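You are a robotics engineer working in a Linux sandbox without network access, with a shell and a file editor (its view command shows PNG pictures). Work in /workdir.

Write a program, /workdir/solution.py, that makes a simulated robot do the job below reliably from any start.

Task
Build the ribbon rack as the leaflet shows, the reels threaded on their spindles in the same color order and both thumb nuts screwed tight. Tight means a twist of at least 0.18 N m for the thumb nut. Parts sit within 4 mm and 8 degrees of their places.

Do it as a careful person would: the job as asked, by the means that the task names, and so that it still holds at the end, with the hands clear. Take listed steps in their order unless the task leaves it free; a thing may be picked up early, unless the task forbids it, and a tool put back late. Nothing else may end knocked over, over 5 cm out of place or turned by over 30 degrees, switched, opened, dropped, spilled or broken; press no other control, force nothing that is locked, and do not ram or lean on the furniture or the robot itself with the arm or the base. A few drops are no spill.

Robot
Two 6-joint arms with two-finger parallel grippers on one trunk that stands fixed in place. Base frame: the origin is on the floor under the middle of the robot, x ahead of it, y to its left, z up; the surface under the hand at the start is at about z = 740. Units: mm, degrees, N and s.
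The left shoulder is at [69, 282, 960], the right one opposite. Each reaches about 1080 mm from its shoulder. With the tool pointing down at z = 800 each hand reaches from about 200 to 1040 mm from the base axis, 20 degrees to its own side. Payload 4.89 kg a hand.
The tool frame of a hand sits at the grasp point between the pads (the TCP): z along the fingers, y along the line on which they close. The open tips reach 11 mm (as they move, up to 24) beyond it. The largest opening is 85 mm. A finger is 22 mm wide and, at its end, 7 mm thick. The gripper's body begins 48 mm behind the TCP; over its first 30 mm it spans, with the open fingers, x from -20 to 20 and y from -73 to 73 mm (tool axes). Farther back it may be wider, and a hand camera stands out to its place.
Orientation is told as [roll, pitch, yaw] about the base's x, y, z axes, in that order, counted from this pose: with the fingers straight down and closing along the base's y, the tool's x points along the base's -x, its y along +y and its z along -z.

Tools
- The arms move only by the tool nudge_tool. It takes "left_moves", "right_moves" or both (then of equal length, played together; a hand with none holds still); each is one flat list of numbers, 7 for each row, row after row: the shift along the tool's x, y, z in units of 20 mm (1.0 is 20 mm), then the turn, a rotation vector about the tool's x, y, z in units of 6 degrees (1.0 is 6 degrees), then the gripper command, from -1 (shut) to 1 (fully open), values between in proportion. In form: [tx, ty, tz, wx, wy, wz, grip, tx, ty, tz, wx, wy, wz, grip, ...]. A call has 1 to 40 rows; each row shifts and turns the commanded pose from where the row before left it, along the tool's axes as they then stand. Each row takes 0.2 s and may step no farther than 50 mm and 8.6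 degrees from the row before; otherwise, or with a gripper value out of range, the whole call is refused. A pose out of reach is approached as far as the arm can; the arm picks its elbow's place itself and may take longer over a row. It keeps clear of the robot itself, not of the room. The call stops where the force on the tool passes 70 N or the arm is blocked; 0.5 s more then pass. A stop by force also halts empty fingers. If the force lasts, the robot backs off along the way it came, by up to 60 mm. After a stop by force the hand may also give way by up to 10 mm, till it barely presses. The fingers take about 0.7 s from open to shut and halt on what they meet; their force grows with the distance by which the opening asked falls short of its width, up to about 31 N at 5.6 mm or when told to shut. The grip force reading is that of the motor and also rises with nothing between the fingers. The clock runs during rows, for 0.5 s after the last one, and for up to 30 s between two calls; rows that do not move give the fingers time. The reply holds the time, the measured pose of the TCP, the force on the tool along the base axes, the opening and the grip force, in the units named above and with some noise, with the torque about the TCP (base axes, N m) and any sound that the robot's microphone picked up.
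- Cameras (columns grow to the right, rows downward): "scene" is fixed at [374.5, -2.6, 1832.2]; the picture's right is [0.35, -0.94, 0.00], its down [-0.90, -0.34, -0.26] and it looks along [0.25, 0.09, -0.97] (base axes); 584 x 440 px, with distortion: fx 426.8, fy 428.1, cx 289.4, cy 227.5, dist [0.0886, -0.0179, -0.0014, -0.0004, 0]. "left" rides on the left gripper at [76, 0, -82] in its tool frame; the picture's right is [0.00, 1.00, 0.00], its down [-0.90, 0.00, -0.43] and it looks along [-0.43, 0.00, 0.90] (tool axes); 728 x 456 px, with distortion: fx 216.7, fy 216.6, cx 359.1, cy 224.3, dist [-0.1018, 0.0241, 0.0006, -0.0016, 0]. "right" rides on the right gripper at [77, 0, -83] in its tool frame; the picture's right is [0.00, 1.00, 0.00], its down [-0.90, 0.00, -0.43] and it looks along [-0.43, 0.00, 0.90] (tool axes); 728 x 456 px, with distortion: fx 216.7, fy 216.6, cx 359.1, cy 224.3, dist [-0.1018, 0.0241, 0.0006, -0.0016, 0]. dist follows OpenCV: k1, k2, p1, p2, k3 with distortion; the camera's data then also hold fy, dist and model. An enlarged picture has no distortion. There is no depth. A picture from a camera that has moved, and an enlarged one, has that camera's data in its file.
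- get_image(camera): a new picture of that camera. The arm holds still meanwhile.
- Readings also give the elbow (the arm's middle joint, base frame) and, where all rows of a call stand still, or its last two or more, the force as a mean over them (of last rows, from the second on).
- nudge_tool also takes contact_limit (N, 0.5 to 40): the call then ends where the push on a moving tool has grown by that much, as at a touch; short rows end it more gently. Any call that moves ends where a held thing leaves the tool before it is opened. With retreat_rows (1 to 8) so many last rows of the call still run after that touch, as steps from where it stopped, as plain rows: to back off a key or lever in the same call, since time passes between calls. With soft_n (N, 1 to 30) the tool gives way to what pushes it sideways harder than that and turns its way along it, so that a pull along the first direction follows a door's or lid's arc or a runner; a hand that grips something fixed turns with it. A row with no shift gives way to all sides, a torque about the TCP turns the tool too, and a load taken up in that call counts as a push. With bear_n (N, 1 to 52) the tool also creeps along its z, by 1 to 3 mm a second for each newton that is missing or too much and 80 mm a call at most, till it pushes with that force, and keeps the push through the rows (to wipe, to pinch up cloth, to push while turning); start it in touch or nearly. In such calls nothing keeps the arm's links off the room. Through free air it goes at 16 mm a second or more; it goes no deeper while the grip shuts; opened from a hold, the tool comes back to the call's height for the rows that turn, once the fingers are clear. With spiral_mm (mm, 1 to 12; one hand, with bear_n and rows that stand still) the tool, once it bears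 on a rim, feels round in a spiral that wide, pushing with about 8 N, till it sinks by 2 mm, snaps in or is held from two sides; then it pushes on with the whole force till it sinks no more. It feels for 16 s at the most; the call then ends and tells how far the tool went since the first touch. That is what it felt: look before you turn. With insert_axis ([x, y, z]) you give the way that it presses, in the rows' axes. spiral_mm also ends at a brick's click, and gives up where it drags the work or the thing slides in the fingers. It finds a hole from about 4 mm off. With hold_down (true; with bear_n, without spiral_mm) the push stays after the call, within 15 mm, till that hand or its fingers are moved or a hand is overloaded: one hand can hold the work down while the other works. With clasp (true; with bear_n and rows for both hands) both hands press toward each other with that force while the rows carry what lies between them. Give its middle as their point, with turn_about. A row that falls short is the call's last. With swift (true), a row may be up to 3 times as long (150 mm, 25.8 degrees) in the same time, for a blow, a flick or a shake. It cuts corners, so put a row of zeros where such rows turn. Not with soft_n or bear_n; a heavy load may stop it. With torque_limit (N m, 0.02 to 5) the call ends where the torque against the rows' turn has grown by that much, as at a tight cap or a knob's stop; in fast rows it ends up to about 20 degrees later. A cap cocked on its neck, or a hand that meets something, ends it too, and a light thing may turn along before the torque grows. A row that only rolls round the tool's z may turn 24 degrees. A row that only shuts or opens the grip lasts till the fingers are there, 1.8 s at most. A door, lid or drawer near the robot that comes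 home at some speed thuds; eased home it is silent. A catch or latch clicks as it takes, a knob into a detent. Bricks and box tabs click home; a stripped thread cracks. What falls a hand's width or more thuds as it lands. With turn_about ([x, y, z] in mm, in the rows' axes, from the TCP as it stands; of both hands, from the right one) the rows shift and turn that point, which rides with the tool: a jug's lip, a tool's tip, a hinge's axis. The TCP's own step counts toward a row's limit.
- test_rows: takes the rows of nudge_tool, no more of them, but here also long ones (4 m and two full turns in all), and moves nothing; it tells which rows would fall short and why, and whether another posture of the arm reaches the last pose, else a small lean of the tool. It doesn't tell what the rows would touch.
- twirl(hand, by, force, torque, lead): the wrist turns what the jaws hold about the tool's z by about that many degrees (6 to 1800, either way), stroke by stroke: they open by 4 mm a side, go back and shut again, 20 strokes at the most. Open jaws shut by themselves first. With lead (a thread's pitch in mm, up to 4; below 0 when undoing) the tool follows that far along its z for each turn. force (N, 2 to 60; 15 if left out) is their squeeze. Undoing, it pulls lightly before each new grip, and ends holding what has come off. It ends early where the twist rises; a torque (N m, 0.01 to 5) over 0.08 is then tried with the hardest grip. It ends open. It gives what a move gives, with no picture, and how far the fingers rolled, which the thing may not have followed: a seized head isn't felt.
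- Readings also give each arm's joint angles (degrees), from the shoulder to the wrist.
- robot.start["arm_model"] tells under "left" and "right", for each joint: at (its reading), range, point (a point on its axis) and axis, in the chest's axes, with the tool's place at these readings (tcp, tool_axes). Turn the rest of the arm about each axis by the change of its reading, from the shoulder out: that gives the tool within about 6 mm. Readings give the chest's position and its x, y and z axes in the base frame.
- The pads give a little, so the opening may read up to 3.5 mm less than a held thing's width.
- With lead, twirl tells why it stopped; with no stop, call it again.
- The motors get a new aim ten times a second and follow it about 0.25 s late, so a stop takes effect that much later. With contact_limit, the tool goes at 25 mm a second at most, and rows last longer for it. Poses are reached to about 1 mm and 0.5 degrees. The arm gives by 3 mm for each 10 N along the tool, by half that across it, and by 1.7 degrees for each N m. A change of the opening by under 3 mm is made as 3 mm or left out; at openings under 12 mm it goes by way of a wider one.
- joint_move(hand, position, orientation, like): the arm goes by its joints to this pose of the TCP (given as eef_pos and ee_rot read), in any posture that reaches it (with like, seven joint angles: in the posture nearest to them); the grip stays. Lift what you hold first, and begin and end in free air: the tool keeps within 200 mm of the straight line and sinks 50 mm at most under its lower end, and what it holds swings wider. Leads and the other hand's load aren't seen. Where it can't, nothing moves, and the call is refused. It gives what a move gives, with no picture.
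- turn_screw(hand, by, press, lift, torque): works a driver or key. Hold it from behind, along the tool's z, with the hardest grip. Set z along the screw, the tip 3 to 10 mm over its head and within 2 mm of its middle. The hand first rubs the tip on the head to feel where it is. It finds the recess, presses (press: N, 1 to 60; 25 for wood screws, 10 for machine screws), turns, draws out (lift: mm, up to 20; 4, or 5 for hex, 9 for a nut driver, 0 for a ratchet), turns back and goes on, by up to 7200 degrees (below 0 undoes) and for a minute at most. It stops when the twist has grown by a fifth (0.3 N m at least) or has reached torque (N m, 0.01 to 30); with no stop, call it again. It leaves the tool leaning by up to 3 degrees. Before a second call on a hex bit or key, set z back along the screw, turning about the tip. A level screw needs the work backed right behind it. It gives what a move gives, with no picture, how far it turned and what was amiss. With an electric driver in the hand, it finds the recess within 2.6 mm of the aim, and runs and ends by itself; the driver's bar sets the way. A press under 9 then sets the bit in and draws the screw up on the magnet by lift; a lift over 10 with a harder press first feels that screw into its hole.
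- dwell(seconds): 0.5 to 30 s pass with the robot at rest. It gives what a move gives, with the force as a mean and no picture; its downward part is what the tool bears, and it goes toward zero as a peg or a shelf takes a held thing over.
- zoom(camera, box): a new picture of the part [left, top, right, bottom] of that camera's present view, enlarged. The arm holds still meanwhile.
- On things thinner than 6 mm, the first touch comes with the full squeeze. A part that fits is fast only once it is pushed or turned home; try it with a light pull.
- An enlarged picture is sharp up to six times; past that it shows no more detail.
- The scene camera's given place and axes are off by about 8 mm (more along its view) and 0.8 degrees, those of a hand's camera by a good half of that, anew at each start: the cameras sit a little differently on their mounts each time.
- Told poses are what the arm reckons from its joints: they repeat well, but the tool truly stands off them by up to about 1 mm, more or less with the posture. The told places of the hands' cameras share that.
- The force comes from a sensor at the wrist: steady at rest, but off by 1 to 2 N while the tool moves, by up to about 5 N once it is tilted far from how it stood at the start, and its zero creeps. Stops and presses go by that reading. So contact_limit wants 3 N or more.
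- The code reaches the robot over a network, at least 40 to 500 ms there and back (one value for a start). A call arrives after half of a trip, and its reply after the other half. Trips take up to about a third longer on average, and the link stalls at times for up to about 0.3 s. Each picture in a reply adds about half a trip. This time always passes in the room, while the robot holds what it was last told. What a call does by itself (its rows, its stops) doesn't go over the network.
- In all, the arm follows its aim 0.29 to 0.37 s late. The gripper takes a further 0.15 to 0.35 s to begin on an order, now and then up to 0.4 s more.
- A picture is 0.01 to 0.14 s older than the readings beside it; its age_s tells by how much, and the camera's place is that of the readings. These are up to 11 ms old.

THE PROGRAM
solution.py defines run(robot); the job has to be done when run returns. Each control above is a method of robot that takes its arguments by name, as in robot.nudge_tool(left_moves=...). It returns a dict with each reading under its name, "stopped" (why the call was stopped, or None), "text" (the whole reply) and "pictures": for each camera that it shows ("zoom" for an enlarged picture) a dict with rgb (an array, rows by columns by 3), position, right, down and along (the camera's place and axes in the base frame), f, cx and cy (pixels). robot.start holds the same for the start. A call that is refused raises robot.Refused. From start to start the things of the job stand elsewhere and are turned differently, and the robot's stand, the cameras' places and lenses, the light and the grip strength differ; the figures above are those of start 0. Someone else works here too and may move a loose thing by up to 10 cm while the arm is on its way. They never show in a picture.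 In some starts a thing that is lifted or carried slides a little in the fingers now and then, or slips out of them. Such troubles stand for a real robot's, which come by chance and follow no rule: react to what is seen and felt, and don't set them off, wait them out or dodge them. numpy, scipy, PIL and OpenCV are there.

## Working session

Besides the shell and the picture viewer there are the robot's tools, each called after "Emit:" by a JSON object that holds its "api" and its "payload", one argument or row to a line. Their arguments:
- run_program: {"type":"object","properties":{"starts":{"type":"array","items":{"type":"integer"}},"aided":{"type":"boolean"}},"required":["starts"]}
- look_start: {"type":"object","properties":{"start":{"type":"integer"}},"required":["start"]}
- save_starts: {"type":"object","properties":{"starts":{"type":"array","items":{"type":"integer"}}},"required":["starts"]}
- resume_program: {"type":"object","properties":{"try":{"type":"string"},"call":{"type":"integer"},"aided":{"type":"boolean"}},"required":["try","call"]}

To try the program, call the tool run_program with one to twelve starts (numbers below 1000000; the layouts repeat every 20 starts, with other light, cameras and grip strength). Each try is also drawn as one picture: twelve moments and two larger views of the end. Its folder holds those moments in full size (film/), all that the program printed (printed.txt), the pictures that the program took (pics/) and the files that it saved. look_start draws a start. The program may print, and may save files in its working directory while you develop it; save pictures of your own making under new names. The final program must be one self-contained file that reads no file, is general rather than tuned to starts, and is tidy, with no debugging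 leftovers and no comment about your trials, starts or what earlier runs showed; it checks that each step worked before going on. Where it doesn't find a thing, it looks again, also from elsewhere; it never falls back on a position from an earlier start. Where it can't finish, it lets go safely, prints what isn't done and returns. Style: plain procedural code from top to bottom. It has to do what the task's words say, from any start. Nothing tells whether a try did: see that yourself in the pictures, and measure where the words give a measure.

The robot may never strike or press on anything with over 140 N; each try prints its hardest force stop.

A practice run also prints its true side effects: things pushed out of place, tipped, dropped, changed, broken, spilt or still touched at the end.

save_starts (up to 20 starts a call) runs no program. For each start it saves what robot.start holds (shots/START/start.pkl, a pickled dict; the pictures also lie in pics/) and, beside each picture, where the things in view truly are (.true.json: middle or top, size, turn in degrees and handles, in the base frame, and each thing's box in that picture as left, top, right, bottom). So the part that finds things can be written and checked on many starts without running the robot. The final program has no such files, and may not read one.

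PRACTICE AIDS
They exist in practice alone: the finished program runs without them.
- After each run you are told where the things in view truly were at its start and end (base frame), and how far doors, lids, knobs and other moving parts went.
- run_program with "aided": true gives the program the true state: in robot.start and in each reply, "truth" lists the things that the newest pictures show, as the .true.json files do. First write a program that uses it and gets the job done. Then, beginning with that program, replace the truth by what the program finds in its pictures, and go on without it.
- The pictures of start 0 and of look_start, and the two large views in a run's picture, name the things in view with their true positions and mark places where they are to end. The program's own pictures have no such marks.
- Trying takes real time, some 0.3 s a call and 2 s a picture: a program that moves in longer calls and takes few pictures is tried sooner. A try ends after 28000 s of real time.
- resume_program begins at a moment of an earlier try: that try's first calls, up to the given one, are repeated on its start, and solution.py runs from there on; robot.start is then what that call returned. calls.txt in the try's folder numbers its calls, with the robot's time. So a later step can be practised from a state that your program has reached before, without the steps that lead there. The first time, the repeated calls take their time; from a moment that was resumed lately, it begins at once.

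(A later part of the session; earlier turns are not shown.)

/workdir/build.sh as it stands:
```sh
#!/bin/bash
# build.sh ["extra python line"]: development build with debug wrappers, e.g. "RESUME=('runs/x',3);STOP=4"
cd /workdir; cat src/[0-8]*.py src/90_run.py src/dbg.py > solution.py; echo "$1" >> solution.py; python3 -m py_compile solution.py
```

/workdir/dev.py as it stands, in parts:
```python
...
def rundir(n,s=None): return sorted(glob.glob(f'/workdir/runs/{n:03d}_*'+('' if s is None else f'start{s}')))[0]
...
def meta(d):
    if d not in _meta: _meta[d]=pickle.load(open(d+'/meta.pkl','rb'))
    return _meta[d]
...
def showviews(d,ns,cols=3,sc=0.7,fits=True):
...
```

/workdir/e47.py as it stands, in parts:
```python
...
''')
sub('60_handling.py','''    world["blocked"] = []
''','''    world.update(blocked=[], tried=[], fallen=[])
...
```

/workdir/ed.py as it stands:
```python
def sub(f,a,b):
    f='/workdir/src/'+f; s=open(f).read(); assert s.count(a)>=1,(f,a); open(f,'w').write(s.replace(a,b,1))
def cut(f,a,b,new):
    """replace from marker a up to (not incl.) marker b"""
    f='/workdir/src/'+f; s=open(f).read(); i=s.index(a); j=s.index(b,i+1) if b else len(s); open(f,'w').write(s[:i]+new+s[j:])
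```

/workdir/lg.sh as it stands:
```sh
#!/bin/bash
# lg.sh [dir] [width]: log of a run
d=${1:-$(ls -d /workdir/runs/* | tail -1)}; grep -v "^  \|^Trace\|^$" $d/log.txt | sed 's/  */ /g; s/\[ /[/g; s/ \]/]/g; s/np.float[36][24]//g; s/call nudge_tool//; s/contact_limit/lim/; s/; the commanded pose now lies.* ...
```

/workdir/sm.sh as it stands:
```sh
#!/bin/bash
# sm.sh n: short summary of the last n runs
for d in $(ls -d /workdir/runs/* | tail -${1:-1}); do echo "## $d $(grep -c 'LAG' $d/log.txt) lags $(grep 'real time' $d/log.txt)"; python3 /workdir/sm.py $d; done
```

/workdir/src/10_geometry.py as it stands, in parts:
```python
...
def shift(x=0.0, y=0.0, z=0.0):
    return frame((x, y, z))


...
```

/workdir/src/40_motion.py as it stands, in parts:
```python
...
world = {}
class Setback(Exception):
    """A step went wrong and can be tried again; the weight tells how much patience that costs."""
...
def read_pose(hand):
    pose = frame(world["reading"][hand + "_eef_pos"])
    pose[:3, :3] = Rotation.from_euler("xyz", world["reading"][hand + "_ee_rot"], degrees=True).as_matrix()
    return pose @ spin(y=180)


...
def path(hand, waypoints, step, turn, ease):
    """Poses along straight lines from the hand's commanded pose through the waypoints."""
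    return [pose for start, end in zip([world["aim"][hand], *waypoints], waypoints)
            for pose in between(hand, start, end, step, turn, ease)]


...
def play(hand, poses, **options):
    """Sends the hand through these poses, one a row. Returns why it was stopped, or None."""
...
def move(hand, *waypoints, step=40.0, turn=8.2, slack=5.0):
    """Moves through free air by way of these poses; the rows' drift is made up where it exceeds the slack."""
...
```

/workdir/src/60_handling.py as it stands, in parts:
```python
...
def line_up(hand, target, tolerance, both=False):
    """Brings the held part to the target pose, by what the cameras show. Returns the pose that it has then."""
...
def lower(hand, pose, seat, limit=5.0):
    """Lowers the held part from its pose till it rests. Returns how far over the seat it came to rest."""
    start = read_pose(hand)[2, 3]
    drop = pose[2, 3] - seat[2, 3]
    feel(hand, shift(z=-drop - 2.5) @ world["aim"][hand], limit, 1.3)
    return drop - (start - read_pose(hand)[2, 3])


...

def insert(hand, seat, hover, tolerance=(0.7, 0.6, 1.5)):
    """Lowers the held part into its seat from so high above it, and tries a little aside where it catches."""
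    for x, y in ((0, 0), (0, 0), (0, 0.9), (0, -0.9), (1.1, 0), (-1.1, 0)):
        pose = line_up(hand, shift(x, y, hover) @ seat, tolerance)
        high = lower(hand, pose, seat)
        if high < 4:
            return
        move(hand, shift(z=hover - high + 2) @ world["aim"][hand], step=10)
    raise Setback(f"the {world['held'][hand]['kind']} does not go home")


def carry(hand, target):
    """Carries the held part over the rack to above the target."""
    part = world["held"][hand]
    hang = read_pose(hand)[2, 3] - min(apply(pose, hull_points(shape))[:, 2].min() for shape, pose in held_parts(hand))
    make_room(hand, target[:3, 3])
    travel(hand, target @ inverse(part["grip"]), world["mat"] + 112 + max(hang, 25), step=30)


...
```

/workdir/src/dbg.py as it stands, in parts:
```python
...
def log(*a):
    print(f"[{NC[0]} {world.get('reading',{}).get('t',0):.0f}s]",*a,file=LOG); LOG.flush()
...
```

Emit:
{"api": "run_program", "payload": {
  "starts": [245,247,222,233,236,237,238,239],
  "aided": true
}}

```text
start 245: the program ran to its end; ended at 1385 s after 568 calls; force stops 0; side effects: none; picture: runs/040_start245/film.png
truly, at the start (base frame, mm): rack base middle [735.0, -50.0, 759.0], turned -90.0 degrees; slotted side middle [775.0, 105.0, 793.0], turned -90.0 degrees; keeper strip middle [536.0, 90.0, 756.0], turned -11.0 degrees; slotted side middle [775.0, 165.0, 793.0], turned -90.0 degrees; keeper strip middle [560.0, 310.0, 752.0], turned -76.0 degrees; spindle middle [765.0, 286.0, 765.0], turned 90.0 degrees; ribbon reel middle [795.0, -333.0, 759.0], turned -105.0 degrees; ribbon reel middle [626.0, -194.0, 759.0], turned -101.0 degrees; ribbon reel middle [596.0, -435.0, 759.0], turned -69.0 degrees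; ribbon reel middle [810.0, -198.0, 759.0], turned -103.0 degrees; spindle middle [765.0, 336.0, 765.0], turned 90.0 degrees; ribbon reel middle [542.0, -199.0, 759.0], turned 79.0 degrees; ribbon reel middle [798.0, -460.0, 759.0], turned -138.0 degrees; ribbon reel middle [723.0, -190.0, 759.0], turned -93.0 degrees; ribbon reel middle [714.0, -313.0, 759.0], turned -173.0 degrees; guide hoop middle [585.0, 135.0, 774.0], turned -90.0 degrees
truly, at the end (base frame, mm): rack base middle [735.0, -50.0, 759.0], turned -90.0 degrees; slotted side middle [748.0, -119.0, 797.0], turned -90.0 degrees; keeper strip middle [748.0, -118.0, 825.0], turned -90.0 degrees; slotted side middle [748.0, 19.0, 797.0], turned -90.0 degrees; keeper strip middle [747.0, 20.0, 825.0], turned -90.0 degrees; spindle middle [784.0, -51.0, 805.0], turned 180.0 degrees; ribbon reel middle [713.0, -3.0, 803.0], turned 180.0 degrees; ribbon reel middle [713.0, -25.0, 803.0], turned 180.0 degrees; ribbon reel middle [713.0, -75.0, 803.0], turned 0.0 degrees; ribbon reel middle [712.0, -97.0, 803.0], turned 0.0 degrees; spindle middle [713.0, -50.0, 805.0], turned -180.0 degrees; ribbon reel middle [784.0, -4.0, 803.0], turned 0.0 degrees; ribbon reel middle [784.0, -26.0, 803.0], turned 180.0 degrees; ribbon reel middle [784.0, -76.0, 803.0], turned 0.0 degrees; ribbon reel middle [784.0, -98.0, 803.0], turned 0.0 degrees; guide hoop middle [663.0, -49.0, 778.0], turned -90.0 degrees
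The ribbon rack is built.

start 247: the program ran to its end; ended at 1487 s after 570 calls; force stops 0; side effects: none; picture: runs/040_start247/film.png
truly, at the start (base frame, mm): rack base middle [735.0, -50.0, 759.0], turned -90.0 degrees; slotted side middle [775.0, 105.0, 793.0], turned -90.0 degrees; keeper strip middle [567.0, 347.0, 756.0], turned 161.0 degrees; slotted side middle [775.0, 165.0, 793.0], turned -90.0 degrees; keeper strip middle [647.0, 228.0, 756.0], turned 170.0 degrees; spindle middle [765.0, 286.0, 765.0], turned 90.0 degrees; ribbon reel middle [844.0, -325.0, 759.0], turned -81.0 degrees; ribbon reel middle [565.0, -235.0, 759.0], turned 123.0 degrees; ribbon reel middle [654.0, -381.0, 759.0], turned -90.0 degrees; ribbon reel middle [800.0, -230.0, 759.0], turned -90.0 degrees; spindle middle [765.0, 336.0, 765.0], turned 90.0 degrees; ribbon reel middle [565.0, -372.0, 759.0], turned -136.0 degrees; ribbon reel middle [787.0, -440.0, 759.0], turned -24.0 degrees; ribbon reel middle [700.0, -230.0, 759.0], turned -90.0 degrees; ribbon reel middle [730.0, -334.0, 759.0], turned -95.0 degrees; guide hoop middle [585.0, 135.0, 774.0], turned -90.0 degrees
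truly, at the end (base frame, mm): rack base middle [735.0, -50.0, 759.0], turned -90.0 degrees; slotted side middle [748.0, -119.0, 797.0], turned -90.0 degrees; keeper strip middle [748.0, 19.0, 825.0], turned 90.0 degrees; slotted side middle [748.0, 19.0, 797.0], turned -90.0 degrees; keeper strip middle [749.0, -118.0, 825.0], turned 90.0 degrees; spindle middle [785.0, -51.0, 805.0], turned 180.0 degrees; ribbon reel middle [712.0, -4.0, 803.0], turned -180.0 degrees; ribbon reel middle [712.0, -26.0, 803.0], turned 0.0 degrees; ribbon reel middle [713.0, -76.0, 803.0], turned 0.0 degrees; ribbon reel middle [712.0, -98.0, 803.0], turned 1.0 degrees; spindle middle [712.0, -51.0, 805.0], turned -180.0 degrees; ribbon reel middle [785.0, -3.0, 803.0], turned 180.0 degrees; ribbon reel middle [785.0, -26.0, 803.0], turned 180.0 degrees; ribbon reel middle [785.0, -76.0, 803.0], turned 0.0 degrees; ribbon reel middle [785.0, -98.0, 803.0], turned 0.0 degrees; guide hoop middle [663.0, -49.0, 778.0], turned -90.0 degrees
The ribbon rack is built.

start 222: the program ran to its end; ended at 1664 s after 714 calls; force stops 0; side effects: none; picture: runs/040_start222/film.png
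truly, at the start (base frame, mm): rack base middle [735.0, -50.0, 759.0], turned -90.0 degrees; slotted side middle [775.0, 105.0, 793.0], turned -90.0 degrees; keeper strip middle [637.0, 147.0, 756.0], turned 2.0 degrees; slotted side middle [775.0, 165.0, 793.0], turned -90.0 degrees; keeper strip middle [628.0, 351.0, 756.0], turned -153.0 degrees; spindle middle [765.0, 286.0, 765.0], turned 90.0 degrees; ribbon reel middle [864.0, -315.0, 759.0], turned -178.0 degrees; ribbon reel middle [586.0, -187.0, 759.0], turned -32.0 degrees; ribbon reel middle [628.0, -286.0, 759.0], turned 52.0 degrees; ribbon reel middle [800.0, -230.0, 759.0], turned -90.0 degrees; spindle middle [765.0, 336.0, 765.0], turned 90.0 degrees; ribbon reel middle [571.0, -395.0, 759.0], turned 42.0 degrees; ribbon reel middle [781.0, -377.0, 759.0], turned -46.0 degrees; ribbon reel middle [715.0, -204.0, 759.0], turned -80.0 degrees; ribbon reel middle [735.0, -492.0, 757.0], turned 12.0 degrees; guide hoop middle [585.0, 135.0, 774.0], turned -90.0 degrees
truly, at the end (base frame, mm): rack base middle [735.0, -50.0, 759.0], turned -90.0 degrees; slotted side middle [748.0, -119.0, 797.0], turned -90.0 degrees; keeper strip middle [748.0, -119.0, 825.0], turned -90.0 degrees; slotted side middle [748.0, 19.0, 797.0], turned -90.0 degrees; keeper strip middle [748.0, 20.0, 825.0], turned -89.0 degrees; spindle middle [784.0, -48.0, 805.0], turned 180.0 degrees; ribbon reel middle [712.0, -2.0, 803.0], turned 180.0 degrees; ribbon reel middle [712.0, -24.0, 803.0], turned 180.0 degrees; ribbon reel middle [712.0, -74.0, 803.0], turned 180.0 degrees; ribbon reel middle [711.0, -96.0, 803.0], turned 0.0 degrees; spindle middle [712.0, -49.0, 805.0], turned 180.0 degrees; ribbon reel middle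 [784.0, -1.0, 803.0], turned 0.0 degrees; ribbon reel middle [784.0, -23.0, 803.0], turned 180.0 degrees; ribbon reel middle [784.0, -73.0, 803.0], turned 0.0 degrees; ribbon reel middle [784.0, -95.0, 803.0], turned 0.0 degrees; guide hoop middle [663.0, -50.0, 778.0], turned -90.0 degrees
The ribbon rack is built.

start 233: the program ran to its end; ended at 1406 s after 565 calls; force stops 0; side effects: none; picture: runs/040_start233/film.png
truly, at the start (base frame, mm): rack base middle [735.0, 50.0, 759.0], turned -90.0 degrees; slotted side middle [775.0, 205.0, 793.0], turned -90.0 degrees; keeper strip middle [542.0, 288.0, 756.0], turned -175.0 degrees; slotted side middle [775.0, 265.0, 793.0], turned -90.0 degrees; keeper strip middle [535.0, 478.0, 752.0], turned 9.0 degrees; spindle middle [765.0, 386.0, 765.0], turned 90.0 degrees; ribbon reel middle [881.0, -231.0, 756.0], turned 106.0 degrees; ribbon reel middle [710.0, -352.0, 759.0], turned -19.0 degrees; ribbon reel middle [694.0, -231.0, 759.0], turned -33.0 degrees; ribbon reel middle [785.0, -151.0, 759.0], turned 87.0 degrees; spindle middle [765.0, 436.0, 765.0], turned 90.0 degrees; ribbon reel middle [524.0, -126.0, 757.0], turned -93.0 degrees; ribbon reel middle [816.0, -350.0, 759.0], turned -79.0 degrees; ribbon reel middle [681.0, -125.0, 759.0], turned 33.0 degrees; ribbon reel middle [582.0, -322.0, 759.0], turned -34.0 degrees; guide hoop middle [585.0, 235.0, 774.0], turned -90.0 degrees
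truly, at the end (base frame, mm): rack base middle [735.0, 50.0, 759.0], turned -90.0 degrees; slotted side middle [749.0, 119.0, 797.0], turned -90.0 degrees; keeper strip middle [748.0, -18.0, 825.0], turned 90.0 degrees; slotted side middle [748.0, -19.0, 797.0], turned -90.0 degrees; keeper strip middle [748.0, 120.0, 825.0], turned -90.0 degrees; spindle middle [784.0, 52.0, 805.0], turned 179.0 degrees; ribbon reel middle [714.0, 99.0, 803.0], turned 0.0 degrees; ribbon reel middle [713.0, 77.0, 803.0], turned 180.0 degrees; ribbon reel middle [713.0, 27.0, 803.0], turned 0.0 degrees; ribbon reel middle [713.0, 5.0, 803.0], turned 180.0 degrees; spindle middle [713.0, 52.0, 805.0], turned 180.0 degrees; ribbon reel middle [785.0, 99.0, 803.0], turned 179.0 degrees; ribbon reel middle [784.0, 77.0, 803.0], turned 179.0 degrees; ribbon reel middle [783.0, 27.0, 803.0], turned 179.0 degrees; ribbon reel middle [784.0, 5.0, 803.0], turned -1.0 degrees; guide hoop middle [664.0, 50.0, 779.0], turned -90.0 degrees
The ribbon rack is built.

start 236: the program ran to its end; ended at 1335 s after 536 calls; force stops 0; side effects: none; picture: runs/040_start236/film.png
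truly, at the start (base frame, mm): rack base middle [635.0, 0.0, 759.0], turned -90.0 degrees; slotted side middle [675.0, 155.0, 793.0], turned -90.0 degrees; keeper strip middle [449.0, 349.0, 756.0], turned -160.0 degrees; slotted side middle [675.0, 215.0, 793.0], turned -90.0 degrees; keeper strip middle [520.0, 317.0, 756.0], turned -176.0 degrees; spindle middle [665.0, 336.0, 765.0], turned 90.0 degrees; ribbon reel middle [784.0, -285.0, 756.0], turned -5.0 degrees; ribbon reel middle [471.0, -191.0, 759.0], turned 154.0 degrees; ribbon reel middle [644.0, -420.0, 759.0], turned -44.0 degrees; ribbon reel middle [700.0, -180.0, 759.0], turned -90.0 degrees; spindle middle [665.0, 386.0, 765.0], turned 90.0 degrees; ribbon reel middle [600.0, -276.0, 759.0], turned 117.0 degrees; ribbon reel middle [755.0, -409.0, 759.0], turned -79.0 degrees; ribbon reel middle [492.0, -108.0, 759.0], turned -98.0 degrees; ribbon reel middle [528.0, -364.0, 759.0], turned 95.0 degrees; guide hoop middle [485.0, 185.0, 774.0], turned -90.0 degrees
truly, at the end (base frame, mm): rack base middle [635.0, 0.0, 759.0], turned -90.0 degrees; slotted side middle [649.0, -69.0, 797.0], turned -89.0 degrees; keeper strip middle [648.0, 69.0, 825.0], turned -89.0 degrees; slotted side middle [649.0, 69.0, 797.0], turned -89.0 degrees; keeper strip middle [648.0, -69.0, 825.0], turned 90.0 degrees; spindle middle [685.0, -1.0, 805.0], turned 180.0 degrees; ribbon reel middle [612.0, 47.0, 803.0], turned -180.0 degrees; ribbon reel middle [612.0, 25.0, 803.0], turned 0.0 degrees; ribbon reel middle [612.0, -25.0, 803.0], turned 0.0 degrees; ribbon reel middle [612.0, -47.0, 803.0], turned 0.0 degrees; spindle middle [612.0, 0.0, 805.0], turned -180.0 degrees; ribbon reel middle [685.0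, 46.0, 803.0], turned 0.0 degrees; ribbon reel middle [685.0, 24.0, 803.0], turned 180.0 degrees; ribbon reel middle [685.0, -26.0, 803.0], turned 0.0 degrees; ribbon reel middle [685.0, -48.0, 803.0], turned -180.0 degrees; guide hoop middle [563.0, 0.0, 778.0], turned -90.0 degrees
The ribbon rack is built.

start 237: the program ran to its end; ended at 1406 s after 527 calls; force stops 0; side effects: none; picture: runs/040_start237/film.png
truly, at the start (base frame, mm): rack base middle [685.0, 50.0, 759.0], turned -90.0 degrees; slotted side middle [725.0, 205.0, 793.0], turned -90.0 degrees; keeper strip middle [502.0, 479.0, 752.0], turned 28.0 degrees; slotted side middle [725.0, 265.0, 793.0], turned -90.0 degrees; keeper strip middle [696.0, 331.0, 756.0], turned 102.0 degrees; spindle middle [715.0, 386.0, 765.0], turned 90.0 degrees; ribbon reel middle [822.0, -220.0, 758.0], turned 34.0 degrees; ribbon reel middle [545.0, 97.0, 759.0], turned -170.0 degrees; ribbon reel middle [635.0, -346.0, 759.0], turned -180.0 degrees; ribbon reel middle [750.0, -130.0, 759.0], turned -90.0 degrees; spindle middle [715.0, 436.0, 765.0], turned 90.0 degrees; ribbon reel middle [550.0, -220.0, 759.0], turned -90.0 degrees; ribbon reel middle [726.0, -289.0, 759.0], turned -176.0 degrees; ribbon reel middle [539.0, -307.0, 759.0], turned 155.0 degrees; ribbon reel middle [644.0, -185.0, 759.0], turned 81.0 degrees; guide hoop middle [535.0, 235.0, 774.0], turned -90.0 degrees
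truly, at the end (base frame, mm): rack base middle [685.0, 50.0, 759.0], turned -90.0 degrees; slotted side middle [698.0, 119.0, 797.0], turned -90.0 degrees; keeper strip middle [697.0, 119.0, 825.0], turned -90.0 degrees; slotted side middle [698.0, -19.0, 797.0], turned -90.0 degrees; keeper strip middle [698.0, -19.0, 825.0], turned 90.0 degrees; spindle middle [734.0, 49.0, 805.0], turned -179.0 degrees; ribbon reel middle [662.0, 98.0, 803.0], turned 0.0 degrees; ribbon reel middle [662.0, 76.0, 803.0], turned 0.0 degrees; ribbon reel middle [663.0, 26.0, 803.0], turned 0.0 degrees; ribbon reel middle [663.0, 4.0, 803.0], turned 0.0 degrees; spindle middle [662.0, 51.0, 805.0], turned -180.0 degrees; ribbon reel middle [734.0, 96.0, 803.0], turned -179.0 degrees; ribbon reel middle [734.0, 74.0, 803.0], turned -179.0 degrees; ribbon reel middle [735.0, 24.0, 803.0], turned -179.0 degrees; ribbon reel middle [735.0, 2.0, 803.0], turned -179.0 degrees; guide hoop middle [613.0, 51.0, 778.0], turned -90.0 degrees
The ribbon rack is built.

start 238: the program ran to its end; ended at 1452 s after 559 calls; force stops 0; side effects: none; picture: runs/040_start238/film.png
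truly, at the start (base frame, mm): rack base middle [585.0, 50.0, 759.0], turned -90.0 degrees; slotted side middle [625.0, 205.0, 793.0], turned -90.0 degrees; keeper strip middle [415.0, 431.0, 756.0], turned 128.0 degrees; slotted side middle [625.0, 265.0, 793.0], turned -90.0 degrees; keeper strip middle [574.0, 470.0, 756.0], turned 90.0 degrees; spindle middle [615.0, 386.0, 765.0], turned 90.0 degrees; ribbon reel middle [678.0, -224.0, 759.0], turned 12.0 degrees; ribbon reel middle [375.0, -11.0, 757.0], turned -144.0 degrees; ribbon reel middle [576.0, -208.0, 759.0], turned 92.0 degrees; ribbon reel middle [651.0, -103.0, 759.0], turned 151.0 degrees; spindle middle [615.0, 436.0, 765.0], turned 90.0 degrees; ribbon reel middle [425.0, -180.0, 759.0], turned 4.0 degrees; ribbon reel middle [462.0, -370.0, 759.0], turned 147.0 degrees; ribbon reel middle [550.0, -130.0, 759.0], turned -90.0 degrees; ribbon reel middle [680.0, -361.0, 759.0], turned -159.0 degrees; guide hoop middle [435.0, 235.0, 774.0], turned -90.0 degrees
truly, at the end (base frame, mm): rack base middle [585.0, 50.0, 759.0], turned -90.0 degrees; slotted side middle [599.0, -19.0, 797.0], turned -89.0 degrees; keeper strip middle [599.0, 119.0, 825.0], turned 91.0 degrees; slotted side middle [599.0, 119.0, 797.0], turned -89.0 degrees; keeper strip middle [598.0, -19.0, 825.0], turned 91.0 degrees; spindle middle [563.0, 49.0, 805.0], turned 180.0 degrees; ribbon reel middle [563.0, 96.0, 803.0], turned 0.0 degrees; ribbon reel middle [563.0, 74.0, 803.0], turned -180.0 degrees; ribbon reel middle [563.0, 24.0, 803.0], turned 180.0 degrees; ribbon reel middle [562.0, 2.0, 803.0], turned 180.0 degrees; spindle middle [635.0, 49.0, 805.0], turned 179.0 degrees; ribbon reel middle [635.0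, 96.0, 803.0], turned 179.0 degrees; ribbon reel middle [635.0, 74.0, 803.0], turned -1.0 degrees; ribbon reel middle [634.0, 24.0, 803.0], turned 0.0 degrees; ribbon reel middle [634.0, 2.0, 803.0], turned 0.0 degrees; guide hoop middle [512.0, 50.0, 778.0], turned -90.0 degrees
The ribbon rack is built.

start 239: the program ran to its end; ended at 1913 s after 635 calls; force stops 0; side effects: none; picture: runs/040_start239/film.png
truly, at the start (base frame, mm): rack base middle [585.0, -50.0, 759.0], turned -90.0 degrees; slotted side middle [625.0, 105.0, 793.0], turned -90.0 degrees; keeper strip middle [479.0, 389.0, 752.0], turned -9.0 degrees; slotted side middle [625.0, 165.0, 793.0], turned -90.0 degrees; keeper strip middle [511.0, 201.0, 756.0], turned 162.0 degrees; spindle middle [615.0, 286.0, 765.0], turned 90.0 degrees; ribbon reel middle [850.0, -272.0, 751.0], turned 35.0 degrees; ribbon reel middle [456.0, -254.0, 759.0], turned 120.0 degrees; ribbon reel middle [542.0, -448.0, 759.0], turned 127.0 degrees; ribbon reel middle [646.0, -218.0, 759.0], turned 12.0 degrees; spindle middle [615.0, 336.0, 765.0], turned 90.0 degrees; ribbon reel middle [395.0, -360.0, 759.0], turned 57.0 degrees; ribbon reel middle [653.0, -446.0, 759.0], turned 155.0 degrees; ribbon reel middle [408.0, -114.0, 759.0], turned -137.0 degrees; ribbon reel middle [575.0, -324.0, 759.0], turned -20.0 degrees; guide hoop middle [435.0, 135.0, 774.0], turned -90.0 degrees
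truly, at the end (base frame, mm): rack base middle [585.0, -50.0, 759.0], turned -90.0 degrees; slotted side middle [598.0, 19.0, 797.0], turned -89.0 degrees; keeper strip middle [598.0, -119.0, 825.0], turned -89.0 degrees; slotted side middle [599.0, -119.0, 797.0], turned -90.0 degrees; keeper strip middle [598.0, 20.0, 825.0], turned 91.0 degrees; spindle middle [634.0, -48.0, 805.0], turned -180.0 degrees; ribbon reel middle [561.0, -1.0, 803.0], turned 0.0 degrees; ribbon reel middle [562.0, -23.0, 803.0], turned 0.0 degrees; ribbon reel middle [562.0, -73.0, 803.0], turned -180.0 degrees; ribbon reel middle [562.0, -95.0, 803.0], turned -180.0 degrees; spindle middle [562.0, -48.0, 805.0], turned -180.0 degrees; ribbon reel middle [633.0, -1.0, 803.0], turned 0.0 degrees; ribbon reel middle [633.0, -23.0, 803.0], turned 0.0 degrees; ribbon reel middle [634.0, -73.0, 803.0], turned 0.0 degrees; ribbon reel middle [634.0, -95.0, 803.0], turned 0.0 degrees; guide hoop middle [513.0, -51.0, 778.0], turned -90.0 degrees
The ribbon rack is built.
```

```bash
cd /workdir && ./sm.sh 8 | cut -c1-1300
```

```text
## /workdir/runs/040_start222 7 lags [714 1664s] real time 1432.3399670124054
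0:are  | 40:side h0.14  | 69:side h0.42  | 91:spindle 95:room1.4 h1.06  | 228:spindle h-0.41  | 364:keeper 372:room-1.9 h-0.22  | 398:keeper h-0.07  | 427:nut <<436 the fingers met something on the way to the nut>> <<449 the fingers missed the nut>> h0.6 tw920 tw900 tw104T  | 488:nut S*16 528:ex(nut@527,- 0.72 []) 532:tip_over <<585 the nut cannot be passed to the right hand>> <<629 the nut cannot be passed to the right hand>> 634:put_down 657:hand_over h4.44 tw920 tw900 tw104T  | 683:hoop h1.71
## /workdir/runs/040_start233 8 lags [565 1406s] real time 1412.3716089725494
0:are  | 40:side h16.6 h16.45 h16.54 h18.85 h17.42 h0.79  | 108:side h0.68  | 132:spindle h0.99  | 263:spindle 387:held(spindle 0.71 TE0.9) h-0.27  | 395:keeper h0.18  | 423:keeper h6.72 h-0.49  | 465:nut h0.97 tw920 tw900 tw102T  | 501:nut h0.68 tw920 tw900 tw102T  | 535:hoop h1.1
## /workdir/runs/040_start236 7 lags [536 1335s] real time 1294.6204941272736
0:are  | 40:side h0.36  | 68:side h0.32  | 92:spindle h-0.29  | 220:spindle <<266 the fingers met something on the way to the reel>> h-0.05  | 366:keeper h-0.25  | 394:keeper h0.51  | 422:nut h-0.21 tw920 tw900 tw105T  | 459:nut h-0.18 tw920 tw900 tw86T  | 496:hoop h18.26 h0.99
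## /workdir/runs/040_start237 8 lags [527 1406s] real time 1443.9629094600677
0:are  | 40:side h0.15  | 64:side h0.74  | 88:spindle 92:room-1.4 h2.07  | 226:spindle h0.75  | 359:keeper h-0.44  | 391:keeper h-0.52  | 421:nut h-0.09 tw920 tw900 tw129T  | 458:nut h0.39 tw920 tw900 tw100T  | 495:hoop h-0.47
## /workdir/runs/040_start238 11 lags [559 1452s] real time 1505.5180072784424
0:are  | 40:side h1.15  | 64:side S*16 h16.37 h0.67  | 132:spindle h-1.22  | 264:spindle 387:held(spindle 0.71 TE0.6) 389:held(spindle 0.73 TE0.7) h-0.24  | 397:keeper 403:room0.1 h-0.57  | 427:keeper h-0.89  | 455:nut h0.01 tw920 tw900 tw83T  | 492:nut h0.32 tw920 tw900 tw107T  | 531:hoop h-0.36
## /workdir/runs/040_start239 11 lags [635 1912s] real time 1630.67697763443
0:are  | 40:side 44:ex(side@626, 0.74 []) h-0.4  | 63:side 67:ex(side@626, 0.76 []) 78:held(side 0.98 TE2.7) h0.36  | 91:spindle h-0.29  | 231:spindle h-1.11  | 368:keeper <<376 the keeper is no longer where it was>> 386:None(keeper@513,201,763) 407:held(keeper 0.93 TE2.5) h-0.12  | 414:keeper h6.13 h5.31 h-1.29  | 452:nut h3.84 <<477 the nut does not sink onto the stud>> h4.36 tw920 tw900 tw82T  | 508:nut S*13 <<545 the left hand did not get there: it is out of reach>> h6.85 tw920 tw900 tw105T <<583 the left nut is not tight>> tw0T <<594 the left nut is not tight>> tw1T  | 605:hoop h-1.96
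## /workdir/runs/040_start245 13 lags [568 1385s] real time 1418.6782972812653
0:are  | 40:side h0.75  | 69:side h17.1 h17.3 h17.27 h17.66 h17.46 h0.47  | 133:spindle h-0.02  | 267:spindle h0.13  | 399:keeper h0.19  | 430:keeper h-0.34  | 463:nut h3.73 tw920 tw900 tw89T  | 500:nut h1.99 tw920 tw900 tw106T  | 536:hoop h0.99
## /workdir/runs/040_start247 14 lags [570 1487s] real time 1421.024747133255
0:are  | 40:side h1.16  | 67:side h0.49  | 89:spindle 93:room0.7 h-0.46  | 221:spindle <<294 the reel is no longer where it was>> 301:None(reel/yellow@655,-381,770) h0.55  | 371:keeper h1.25  | 403:keeper (thud) <<415 the keeper left hand>> 423:room1.4 <<425 the keeper is no longer where it was>> 433:None(keeper@621,254,764) h0.61  | 463:nut h3.9 tw920 tw900 tw103T  | 501:nut h0.0 tw920 tw900 tw80T  | 536:hoop h-0.5
```

```bash
cd /workdir && for s in 233 245; do ./lg.sh runs/040_start$s 150 | awk '/step 3/{exit} {print}' | grep "calibrate\|find_base\|lower\|line_up\|sight\|lim': 5\|step" | sed 's/^\[[0-9]* [0-9]*s\] //' | awk '/line_up/{a=$0;next} /lim/{b=$0;next} /lower/{print a,"|",b,"|",$0;next} {print}' | sed 's/line_up left err//; s/\] \[[^]]*\] |/] |/; s/left {.lim.: 5.0}//; s/gap[^|]*|[^|]*|//' ; done; python3 - <<'E'
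import sys; sys.path.insert(0,'/workdir')
from dev import *
for d in sorted(glob.glob('/workdir/runs/0[34][90]_*'))[-14:]:
    tr=[m for m in meta(d) if m[0]=='truth']
    b=[t for t in tr[3][2] if t['name']=='rack base'][0]
    fb=[l.split('find_base')[1].split(']')[0].strip(' [').split() for l in open(d+'/log.txt') if 'find_base' in l][:2]
    print(d[-3:],b['centre'],b.get('yaw',b.get('turn')),[ (np.array(f[:3],float)-b['centre']-(0,0,11)).round(1).tolist()+[float(f[5])] for f in fb])
E
```

```text
=== step 0 prepare ()
calibrate right [3.26 -1.78 4.68 -0.23 -0.02 -0.15] [734.22 50.47 769.84 0. 0. -0.12]
calibrate left [4.61 4.32 2.25 -0.46 -0.28 0.12] [734.57 50.09 769.79 0. 0. 0.13]
=== step 1 fit_side ('right',)
find_base [734.64 50.26 769.88 0. 0. 0.15] 0.99
 [-0.09 -0.03 0.5] |   [748.4, -19.1, 831.9] F [-0.6, 0.3, 0.6]  lower high 16.6
 [0.14 -0.25 0.05] |   [748.9, -19.0, 831.8] F [-0.6, 0.4, -1.0]  lower high 16.45
 [0.62 0.28 1.24] |   [748.7, -18.2, 832.0] F [-0.7, -0.2, -0.5]  lower high 16.54
 [0.18 0.25 1.05] |   [749.0, -20.3, 833.9] F [-0.4, -0.1, 0.8]  lower high 18.85
 [-0.11 0.39 -0.08] |   [749.3, -18.5, 832.8] F [-0.8, 0.2, 0.4]  lower high 17.42
 [0.19 0.46 -0.01] |   [748.3, -18.7, 815.9] F [0.0, 0.1, 1.2]  lower high 0.79
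sight_part side [-0.67 -0.14 0.2 0.06 -0.16 -0.37] 0.94 TE [-0.3 0.2 0.6]
=== step 2 fit_side ('left',)
find_base [734.7 50.29 770.01 0. 0. 0.18] 1.0
 [-0.63 -0.03 0.38] |   [748.4, 118.6, 820.9] F [0.4, 0.3, 1.1]  lower high 0.68
sight_part side [-0.17 -0.26 -0.67 -0.25 -0.17 -0.17] 0.92 TE [-0.1 -0.1 -0.2]
=== step 0 prepare ()
calibrate right [5.68 -3.83 -3.77 -0.06 -0.37 -0.31] [734.69 -49.87 769.53 0. 0. -0.23]
calibrate left [8.36 -0.9 0.4 -0.06 0.01 0.55] [734.89 -50.03 770.82 0. 0. -0.47]
=== step 1 fit_side ('right',)
find_base [734.59 -49.81 770.88 0. 0. -0.48] 1.0
 [-0.18 0.16 -0.25] |   [747.9, -119.3, 816.7] F [0.1, 0.8, 0.9]  lower high 0.75
sight_part side [0.27 -0.21 -0.04 -0.54 -0.27 0.1] 0.89 TE [-0.1 -0.4 1.3]
=== step 2 fit_side ('left',)
find_base [734.91 -49.83 770.79 0. 0. -0.47] 0.99
 [0.05 -0.31 -0.5] |   [749.3, 18.8, 833.9] F [-0.2, 0.7, 0.3]  lower high 17.1
 [-0.01 0.59 -0.5] |   [749.3, 19.5, 834.2] F [-0.6, 0.4, 0.6]  lower high 17.3
 [0.17 -0.48 0.37] |   [749.4, 19.2, 834.3] F [-1.1, 0.7, 0.6]  lower high 17.27
 [0.26 0.12 0.16] |   [749.4, 18.6, 834.2] F [-0.5, 1.0, 0.6]  lower high 17.66
 [-0.52 -0.11 0.06] |   [749.6, 19.0, 834.5] F [-1.1, -0.2, 0.8]  lower high 17.46
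 [-0.31 0.33 -0.13] |   [748.4, 18.7, 817.5] F [-0.5, 0.7, 0.4]  lower high 0.47
sight_part side [-1.25 0.12 0.44 -0.06 -0.53 0.47] 0.9 TE [-0. 0.2 1.7]
225 [735.0, -50.0, 759.0] -90.0 [[0.1, 0.7, 0.0, -0.13], [-0.1, 0.6, 0.2, -0.1]]
227 [735.0, -50.0, 759.0] -90.0 [[0.5, 0.1, -0.2, -0.11], [0.4, -0.2, -0.3, -0.13]]
230 [685.0, 0.0, 759.0] -90.0 [[0.4, -0.3, 0.8, -0.38], [0.2, 0.2, 0.8, -0.35]]
231 [735.0, 0.0, 759.0] -90.0 [[-0.5, -0.6, -0.4, -0.01], [-0.7, -0.6, -0.6, 0.02]]
232 [685.0, 50.0, 759.0] -90.0 [[1.0, 0.0, 0.4, -0.43], [1.0, 0.2, 0.2, -0.41]]
234 [685.0, -50.0, 759.0] -90.0 [[0.1, -0.0, -0.1, -0.22], [0.5, -0.0, 0.3, -0.2]]
222 [735.0, -50.0, 759.0] -90.0 [[-0.7, -0.3, 0.7, 0.05], [-0.6, -0.2, 0.2, 0.06]]
233 [735.0, 50.0, 759.0] -90.0 [[-0.4, 0.3, -0.1, 0.15], [-0.3, 0.3, 0.0, 0.18]]
236 [635.0, 0.0, 759.0] -90.0 [[0.1, 1.0, -0.6, -0.15], [0.1, 1.1, -0.5, -0.16]]
237 [685.0, 50.0, 759.0] -90.0 [[0.2, 0.6, 0.5, -0.67], [0.4, 0.7, 0.4, -0.66]]
238 [585.0, 50.0, 759.0] -90.0 [[0.8, -0.1, -0.5, 0.04], [0.6, -0.2, -0.2, 0.05]]
239 [585.0, -50.0, 759.0] -90.0 [[-0.2, 0.4, 1.8, 0.76], [0.0, 0.5, 1.9, 0.74]]
245 [735.0, -50.0, 759.0] -90.0 [[-0.4, 0.2, 0.9, -0.48], [-0.1, 0.2, 0.8, -0.47]]
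247 [735.0, -50.0, 759.0] -90.0 [[0.1, 0.9, -0.4, 0.09], [-0.1, 0.7, -0.3, 0.07]]
```

```bash
cd /workdir && cat > e49.py <<'E'
from ed import *
cut('60_handling.py','def insert(','def carry(','''def insert(hand, seat, hover, tolerance=(0.7, 0.6, 1.5)):
    """Lowers the held part into its seat from so high above it, and feels round for the way in where it catches."""
    for x, y in ((0, 0), (0, 0), (0, 0.9), (0, -0.9), (1.1, 0), (-1.1, 0)):
        pose = line_up(hand, shift(x, y, hover) @ seat, tolerance)
        high = lower(hand, pose, seat)
        if high >= 4:
            start = read_pose(hand)
            play(hand, [world["aim"][hand]] * 2, bear_n=4, spiral_mm=2, insert_axis=list(-start[2, :3]))
            high -= start[2, 3] - read_pose(hand)[2, 3]
        if high < 4:
            return
        move(hand, shift(z=hover - high + 2) @ world["aim"][hand], step=10)
    raise Setback(f"the {world['held'][hand]['kind']} does not go home")


''')
E
cp src/60_handling.py /tmp/60_old.py; python3 e49.py; ./build.sh "RESUME=('runs/040_start233',1);STOP=2"; grep -n "" runs/040_start233/calls.txt | sed -n 39,42p | cut -c1-100
```

```text
39:39 99.8 s nudge_tool
40:40 99.9 s get_image
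41:41 108.8 s nudge_tool
42:42 109.0 s zoom
```

Emit:
{"api": "resume_program", "payload": {
  "try": "040_start233",
  "call": 40,
  "aided": true
}}

```text
start 233: the program ran to its end; ended at 154 s after 29 calls; force stops 0; side effects: none; picture: runs/041_start233/film.png
truly, at the start (base frame, mm): rack base middle [735.0, 50.0, 759.0], turned -90.0 degrees; slotted side middle [775.0, 205.0, 793.0], turned -90.0 degrees; keeper strip middle [542.0, 288.0, 756.0], turned -175.0 degrees; slotted side middle [775.0, 265.0, 793.0], turned -90.0 degrees; keeper strip middle [535.0, 478.0, 752.0], turned 9.0 degrees; spindle middle [765.0, 386.0, 765.0], turned 90.0 degrees; ribbon reel middle [881.0, -231.0, 756.0], turned 106.0 degrees; ribbon reel middle [710.0, -352.0, 759.0], turned -19.0 degrees; ribbon reel middle [694.0, -231.0, 759.0], turned -33.0 degrees; ribbon reel middle [785.0, -151.0, 759.0], turned 87.0 degrees; spindle middle [765.0, 436.0, 765.0], turned 90.0 degrees; ribbon reel middle [524.0, -126.0, 757.0], turned -93.0 degrees; ribbon reel middle [816.0, -350.0, 759.0], turned -79.0 degrees; ribbon reel middle [681.0, -125.0, 759.0], turned 33.0 degrees; ribbon reel middle [582.0, -322.0, 759.0], turned -34.0 degrees; guide hoop middle [585.0, 235.0, 774.0], turned -90.0 degrees
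truly, at the end (base frame, mm): rack base middle [735.0, 50.0, 759.0], turned -90.0 degrees; slotted side middle [775.0, 205.0, 793.0], turned -90.0 degrees; keeper strip middle [542.0, 288.0, 756.0], turned -175.0 degrees; slotted side middle [748.0, -19.0, 797.0], turned -90.0 degrees; keeper strip middle [535.0, 478.0, 752.0], turned 9.0 degrees; spindle middle [765.0, 386.0, 765.0], turned 90.0 degrees; ribbon reel middle [881.0, -231.0, 756.0], turned 106.0 degrees; ribbon reel middle [710.0, -352.0, 759.0], turned -19.0 degrees; ribbon reel middle [694.0, -231.0, 759.0], turned -33.0 degrees; ribbon reel middle [785.0, -151.0, 759.0], turned 87.0 degrees; spindle middle [765.0, 436.0, 765.0], turned 90.0 degrees; ribbon reel middle [524.0, -126.0, 757.0], turned -93.0 degrees; ribbon reel middle [816.0, -350.0, 759.0], turned -79.0 degrees; ribbon reel middle [681.0, -125.0, 759.0], turned 33.0 degrees; ribbon reel middle [582.0, -322.0, 759.0], turned -34.0 degrees; guide hoop middle [585.0, 235.0, 774.0], turned -90.0 degrees
The ribbon rack is built.
```

```bash
cd /workdir && ./lg.sh "" 420 | grep -v "LAG\|choose\|measure_held" | tail -12
```

```text
[40 100s] === step 1 fit_side ('right',)
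[40 100s] landed right side False
[44 105s] examine left side@774,265,820 t1 0.69 -> ('side@775,265,820 t0 0.91', 0.94, 'TE', '[-0.4 0.2 0.5]')
[48 116s]  left {'lim': 6} [775.3, 264.3, 812.1] F [-0.4, 0.1, 0.3] gap 30.4 | 
[50 120s] pick left side@775,265,820 t0 0.81 [774.6 265.06 819.96 0.36 -0.02 0.1] gap 16.1 share 0.89
[52 124s] find_base [734.59 50.09 770.06 0. 0. 0.16] 0.99
[61 136s] line_up left err [-0.1 -0.39 0.34] [0.01 0.32 0.44]
[62 141s]  left {'lim': 5.0} [748.8, -18.8, 815.8] F [0.1, 0.5, 1.2] gap 16.1 | row 20: touch
[62 141s] lower high 0.34
[68 150s] sight_part side [-0.44 0.01 0.04 0.18 -0.18 0.28] 0.92 TE [-0.1 0.2 0.6]
[69 154s] real time 51.77166771888733
```

```bash
cd /workdir && ./build.sh "RESUME=('runs/040_start233',1);SKIP=(3,4,7,8)
_ins=insert; OFF=[(1.6,0.9),(-1.2,-1.5),(1.5,1.2),(0,-1.8),(1.5,1.5)]
def insert(hand,seat,*a): return _ins(hand,shift(*OFF.pop(0))@seat if OFF else seat,*a)"
```

```text
(no output)
```

Emit:
{"api": "resume_program", "payload": {
  "try": "040_start233",
  "call": 40,
  "aided": true
}}

```text
start 233: the program ran to its end; ended at 407 s after 154 calls; force stops 0; side effects: none; picture: runs/042_start233/film.png
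truly, at the start (base frame, mm): rack base middle [735.0, 50.0, 759.0], turned -90.0 degrees; slotted side middle [775.0, 205.0, 793.0], turned -90.0 degrees; keeper strip middle [542.0, 288.0, 756.0], turned -175.0 degrees; slotted side middle [775.0, 265.0, 793.0], turned -90.0 degrees; keeper strip middle [535.0, 478.0, 752.0], turned 9.0 degrees; spindle middle [765.0, 386.0, 765.0], turned 90.0 degrees; ribbon reel middle [881.0, -231.0, 756.0], turned 106.0 degrees; ribbon reel middle [710.0, -352.0, 759.0], turned -19.0 degrees; ribbon reel middle [694.0, -231.0, 759.0], turned -33.0 degrees; ribbon reel middle [785.0, -151.0, 759.0], turned 87.0 degrees; spindle middle [765.0, 436.0, 765.0], turned 90.0 degrees; ribbon reel middle [524.0, -126.0, 757.0], turned -93.0 degrees; ribbon reel middle [816.0, -350.0, 759.0], turned -79.0 degrees; ribbon reel middle [681.0, -125.0, 759.0], turned 33.0 degrees; ribbon reel middle [582.0, -322.0, 759.0], turned -34.0 degrees; guide hoop middle [585.0, 235.0, 774.0], turned -90.0 degrees
truly, at the end (base frame, mm): rack base middle [735.0, 50.0, 759.0], turned -90.0 degrees; slotted side middle [748.0, 119.0, 797.0], turned -90.0 degrees; keeper strip middle [750.0, -19.0, 825.0], turned 89.0 degrees; slotted side middle [749.0, -19.0, 797.0], turned -90.0 degrees; keeper strip middle [748.0, 118.0, 825.0], turned -90.0 degrees; spindle middle [765.0, 386.0, 765.0], turned 90.0 degrees; ribbon reel middle [881.0, -231.0, 756.0], turned 106.0 degrees; ribbon reel middle [710.0, -352.0, 759.0], turned -19.0 degrees; ribbon reel middle [694.0, -231.0, 759.0], turned -33.0 degrees; ribbon reel middle [785.0, -151.0, 759.0], turned 87.0 degrees; spindle middle [765.0, 436.0, 765.0], turned 90.0 degrees; ribbon reel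 middle [524.0, -126.0, 757.0], turned -93.0 degrees; ribbon reel middle [816.0, -350.0, 759.0], turned -79.0 degrees; ribbon reel middle [681.0, -125.0, 759.0], turned 33.0 degrees; ribbon reel middle [582.0, -322.0, 759.0], turned -34.0 degrees; guide hoop middle [663.0, 51.0, 778.0], turned -90.0 degrees
The ribbon rack is built.
```

```bash
cd /workdir && ./lg.sh "" 330 | grep "step\|spiral\|lower\|find_base\|sight\|SETB"
```

```text
[40 100s] === step 1 fit_side ('right',)
[52 124s] find_base [734.53 50.15 769.87 0. 0. 0.17] 0.99
[62 138s] lower high 17.97
[63 144s]  left {'bear_n': 4, 'spiral_mm': 2, 'insert_axis': [(0.012217000835247292), (-0.006980739284135043), (0.9999010021845356)]} [748.4, -19.0, 815.0] F [-0.3, 0.3, 0.9] gap 16.1 | the left tool went since the first touch: [-1.4, -0.9, -17.5] / row 2: it sank and bears again, or is held from two sides
[71 156s] sight_part side [0.18 -0. 0.67 0.38 -0.06 -0.31] 0.9 TE [-0.6 0.4 1.]
[71 156s] === step 2 fit_side ('left',)
[83 187s] find_base [734.47 50.22 770.08 0. 0. 0.18] 1.0
[93 202s] lower high 17.0
[94 207s]  left {'bear_n': 4, 'spiral_mm': 2, 'insert_axis': [(0.0017453283658984315), (0.0017453257076118663), (0.9999969538288953)]} [747.9, 118.9, 815.5] F [0.6, 0.2, 1.3] gap 16.1 | the left tool went since the first touch: [0.6, 0.6, -16.8] / row 2: it sank and bears again, or is held from two sides
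[100 216s] sight_part side [0.06 -0.55 -0.02 -0.43 -0.09 -0.07] 0.93 TE [-0.1 -0.5 0.6]
[100 216s] === step 5 fit_keeper ('right',)
[112 243s] find_base [734.53 50.08 770.11 0. 0. 0.15] 0.98
[116 247s] sight_part side [0.18 0.18 0.05 0.25 -0.01 -0.28] 0.93 TE [-0.6 0.4 0.7]
[124 260s] lower high 17.84
[125 264s]  left {'bear_n': 4, 'spiral_mm': 2, 'insert_axis': [(-0.275637355816999), (-0.0016777173049726628), (0.9612602318534026)]} [756.4, -18.8, 848.9] F [-0.8, -0.3, 0.2] gap 16.1 | the left tool went since the first touch: [-0.2, -1.2, -17.3] / row 2: it sank and bears again, or is held from two sides
[131 273s] sight_part keeper [0.86 -0.1 0.01 -0.2 0.32 -0.3] 0.94 TE [-0.8 0.2 0.4]
[131 273s] === step 6 fit_keeper ('left',)
[145 309s] find_base [734.55 50.2 770.35 0. 0. 0.16] 0.96
[149 314s] sight_part side [-0.2 -0.47 -0.12 -0.42 0.01 -0.02] 0.91 TE [-0.3 -0.4 0.7]
[155 326s] lower high -0.0
[161 334s] sight_part keeper [0.62 -0.96 -0.76 -0.16 0.35 -0.16] 0.96 TE [0.2 -0.2 -0.3]
[161 334s] === step 9 fit_hoop ()
[178 371s] find_base [734.68 49.96 770.3 0. 0. 0.16] 1.0
[186 386s] lower high 10.23
[187 391s]  left {'bear_n': 4, 'spiral_mm': 2, 'insert_axis': [(0.013962180339145397), (-0.006980579792697705), (0.9998781570901203)]} [663.4, 51.5, 811.6] F [-0.1, 0.0, 1.6] gap 5.5 | the left tool went since the first touch: [-0.2, -0.5, -16.4] / row 2: it sank and bears again, or is held from two sides
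[193 403s] sight_part hoop [0.92 -0.6 0.01 0.33 -0.11 0.07] 0.97 TE [-0.4 -0.3 0.8]
```

```bash
cd /workdir && ./lg.sh "" 200 | awk '/step 9/,/real/' | grep -v "spiral" | cut -c1-170; python3 - <<'E'
import sys; sys.path.insert(0,'/workdir')
from dev import *
d=rundir(42)
for m in meta(d):
    if m[0]=='truth' and m[1]>168: print(m[1],[(t['centre'],t['tilt']) for t in m[2] if t['name']=='guide hoop'],[x[2]['tool'][:3,3] for x in meta(d) if x[0]=='view' and x[1]==m[1]])
showviews(d,[m[1] for m in meta(d) if m[0]=='view' and 172<m[1]<186],3,0.6)
E
```

```text
[161 334s] === step 9 fit_hoop ()
[161 334s] landed hoop False
[165 340s] examine left hoop@582,240,790 t0 0.80 -> ('hoop@585,235,798 t0 0.93', 0.92, 'TE', '[-0.3 -0.1 0.2]')
[165 340s] choose_grip 14 [0. -0. 16.55 0. -0. 180.] room 8
[169 351s]  left {'lim': 6} [585.1, 235.7, 814.0] F [0.0, -0.1, 0.7] gap 19.6 | 
[171 354s] pick left hoop@585,235,798 t0 0.83 [584.8 234.92 797.65 0.17 0.1 90.11] gap 5.5 share 1.0
[175 364s] measure_held left hoop [0.81 0.09 -15.23 -0.61 1.05 -179.85] 1.0 TE [0.1 0. 0.7]
[178 371s] find_base [734.68 49.96 770.3 0. 0. 0.16] 1.0
[181 377s] measure_held left hoop [1.33 -0.44 -15.67 0.68 2.28 179.91] 1.0 TE [-1.1 -0.3 -5.4]
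[183 380s] measure_held left hoop [1.28 -0.07 -15.48 0.71 0.36 179.87] 1.0 TE [0.2 -0.4 -5.6]
[185 382s] measure_held left hoop [1.31 -0.07 -15.49 0.77 0.97 179.86] 1.0 TE [-0.6 -0.8 -5.8]
[185 382s] line_up left err [-0.24 0.05 0.43] [-0.21 0.21 -0.19]
[186 386s]  left {'lim': 5.0} [663.1, 51.6, 828.0] F [0.2, -1.6, -0.7] gap 5.5 | row 17: touch
[186 386s] lower high 10.23
[193 403s] sight_part hoop [0.92 -0.6 0.01 0.33 -0.11 0.07] 0.97 TE [-0.4 -0.3 0.8]
[194 407s] real time 176.43765783309937
174 [([615.0, 50.0, 882.0], 1)] [array([614.71,  49.31, 921.59])]
175 [([615.0, 50.0, 882.0], 1)] [array([ 679.14,  -99.36, 1032.53])]
178 [([794.0, 51.0, 911.0], 1)] [array([793.34,  50.4 , 951.22])]
181 [([664.0, 50.0, 811.0], 1)] [array([664.07,  50.44, 844.49])]
183 [([664.0, 52.0, 811.0], 2)] [array([663.2 ,  52.39, 844.36])]
185 [([664.0, 52.0, 812.0], 1)] [array([663.32,  52.15, 845.16])]
191 [([663.0, 51.0, 778.0], 0)] [array([723.14,  50.5 , 886.63])]
193 [([663.0, 51.0, 778.0], 0)] [array([681.59,  50.16, 905.48])]
```

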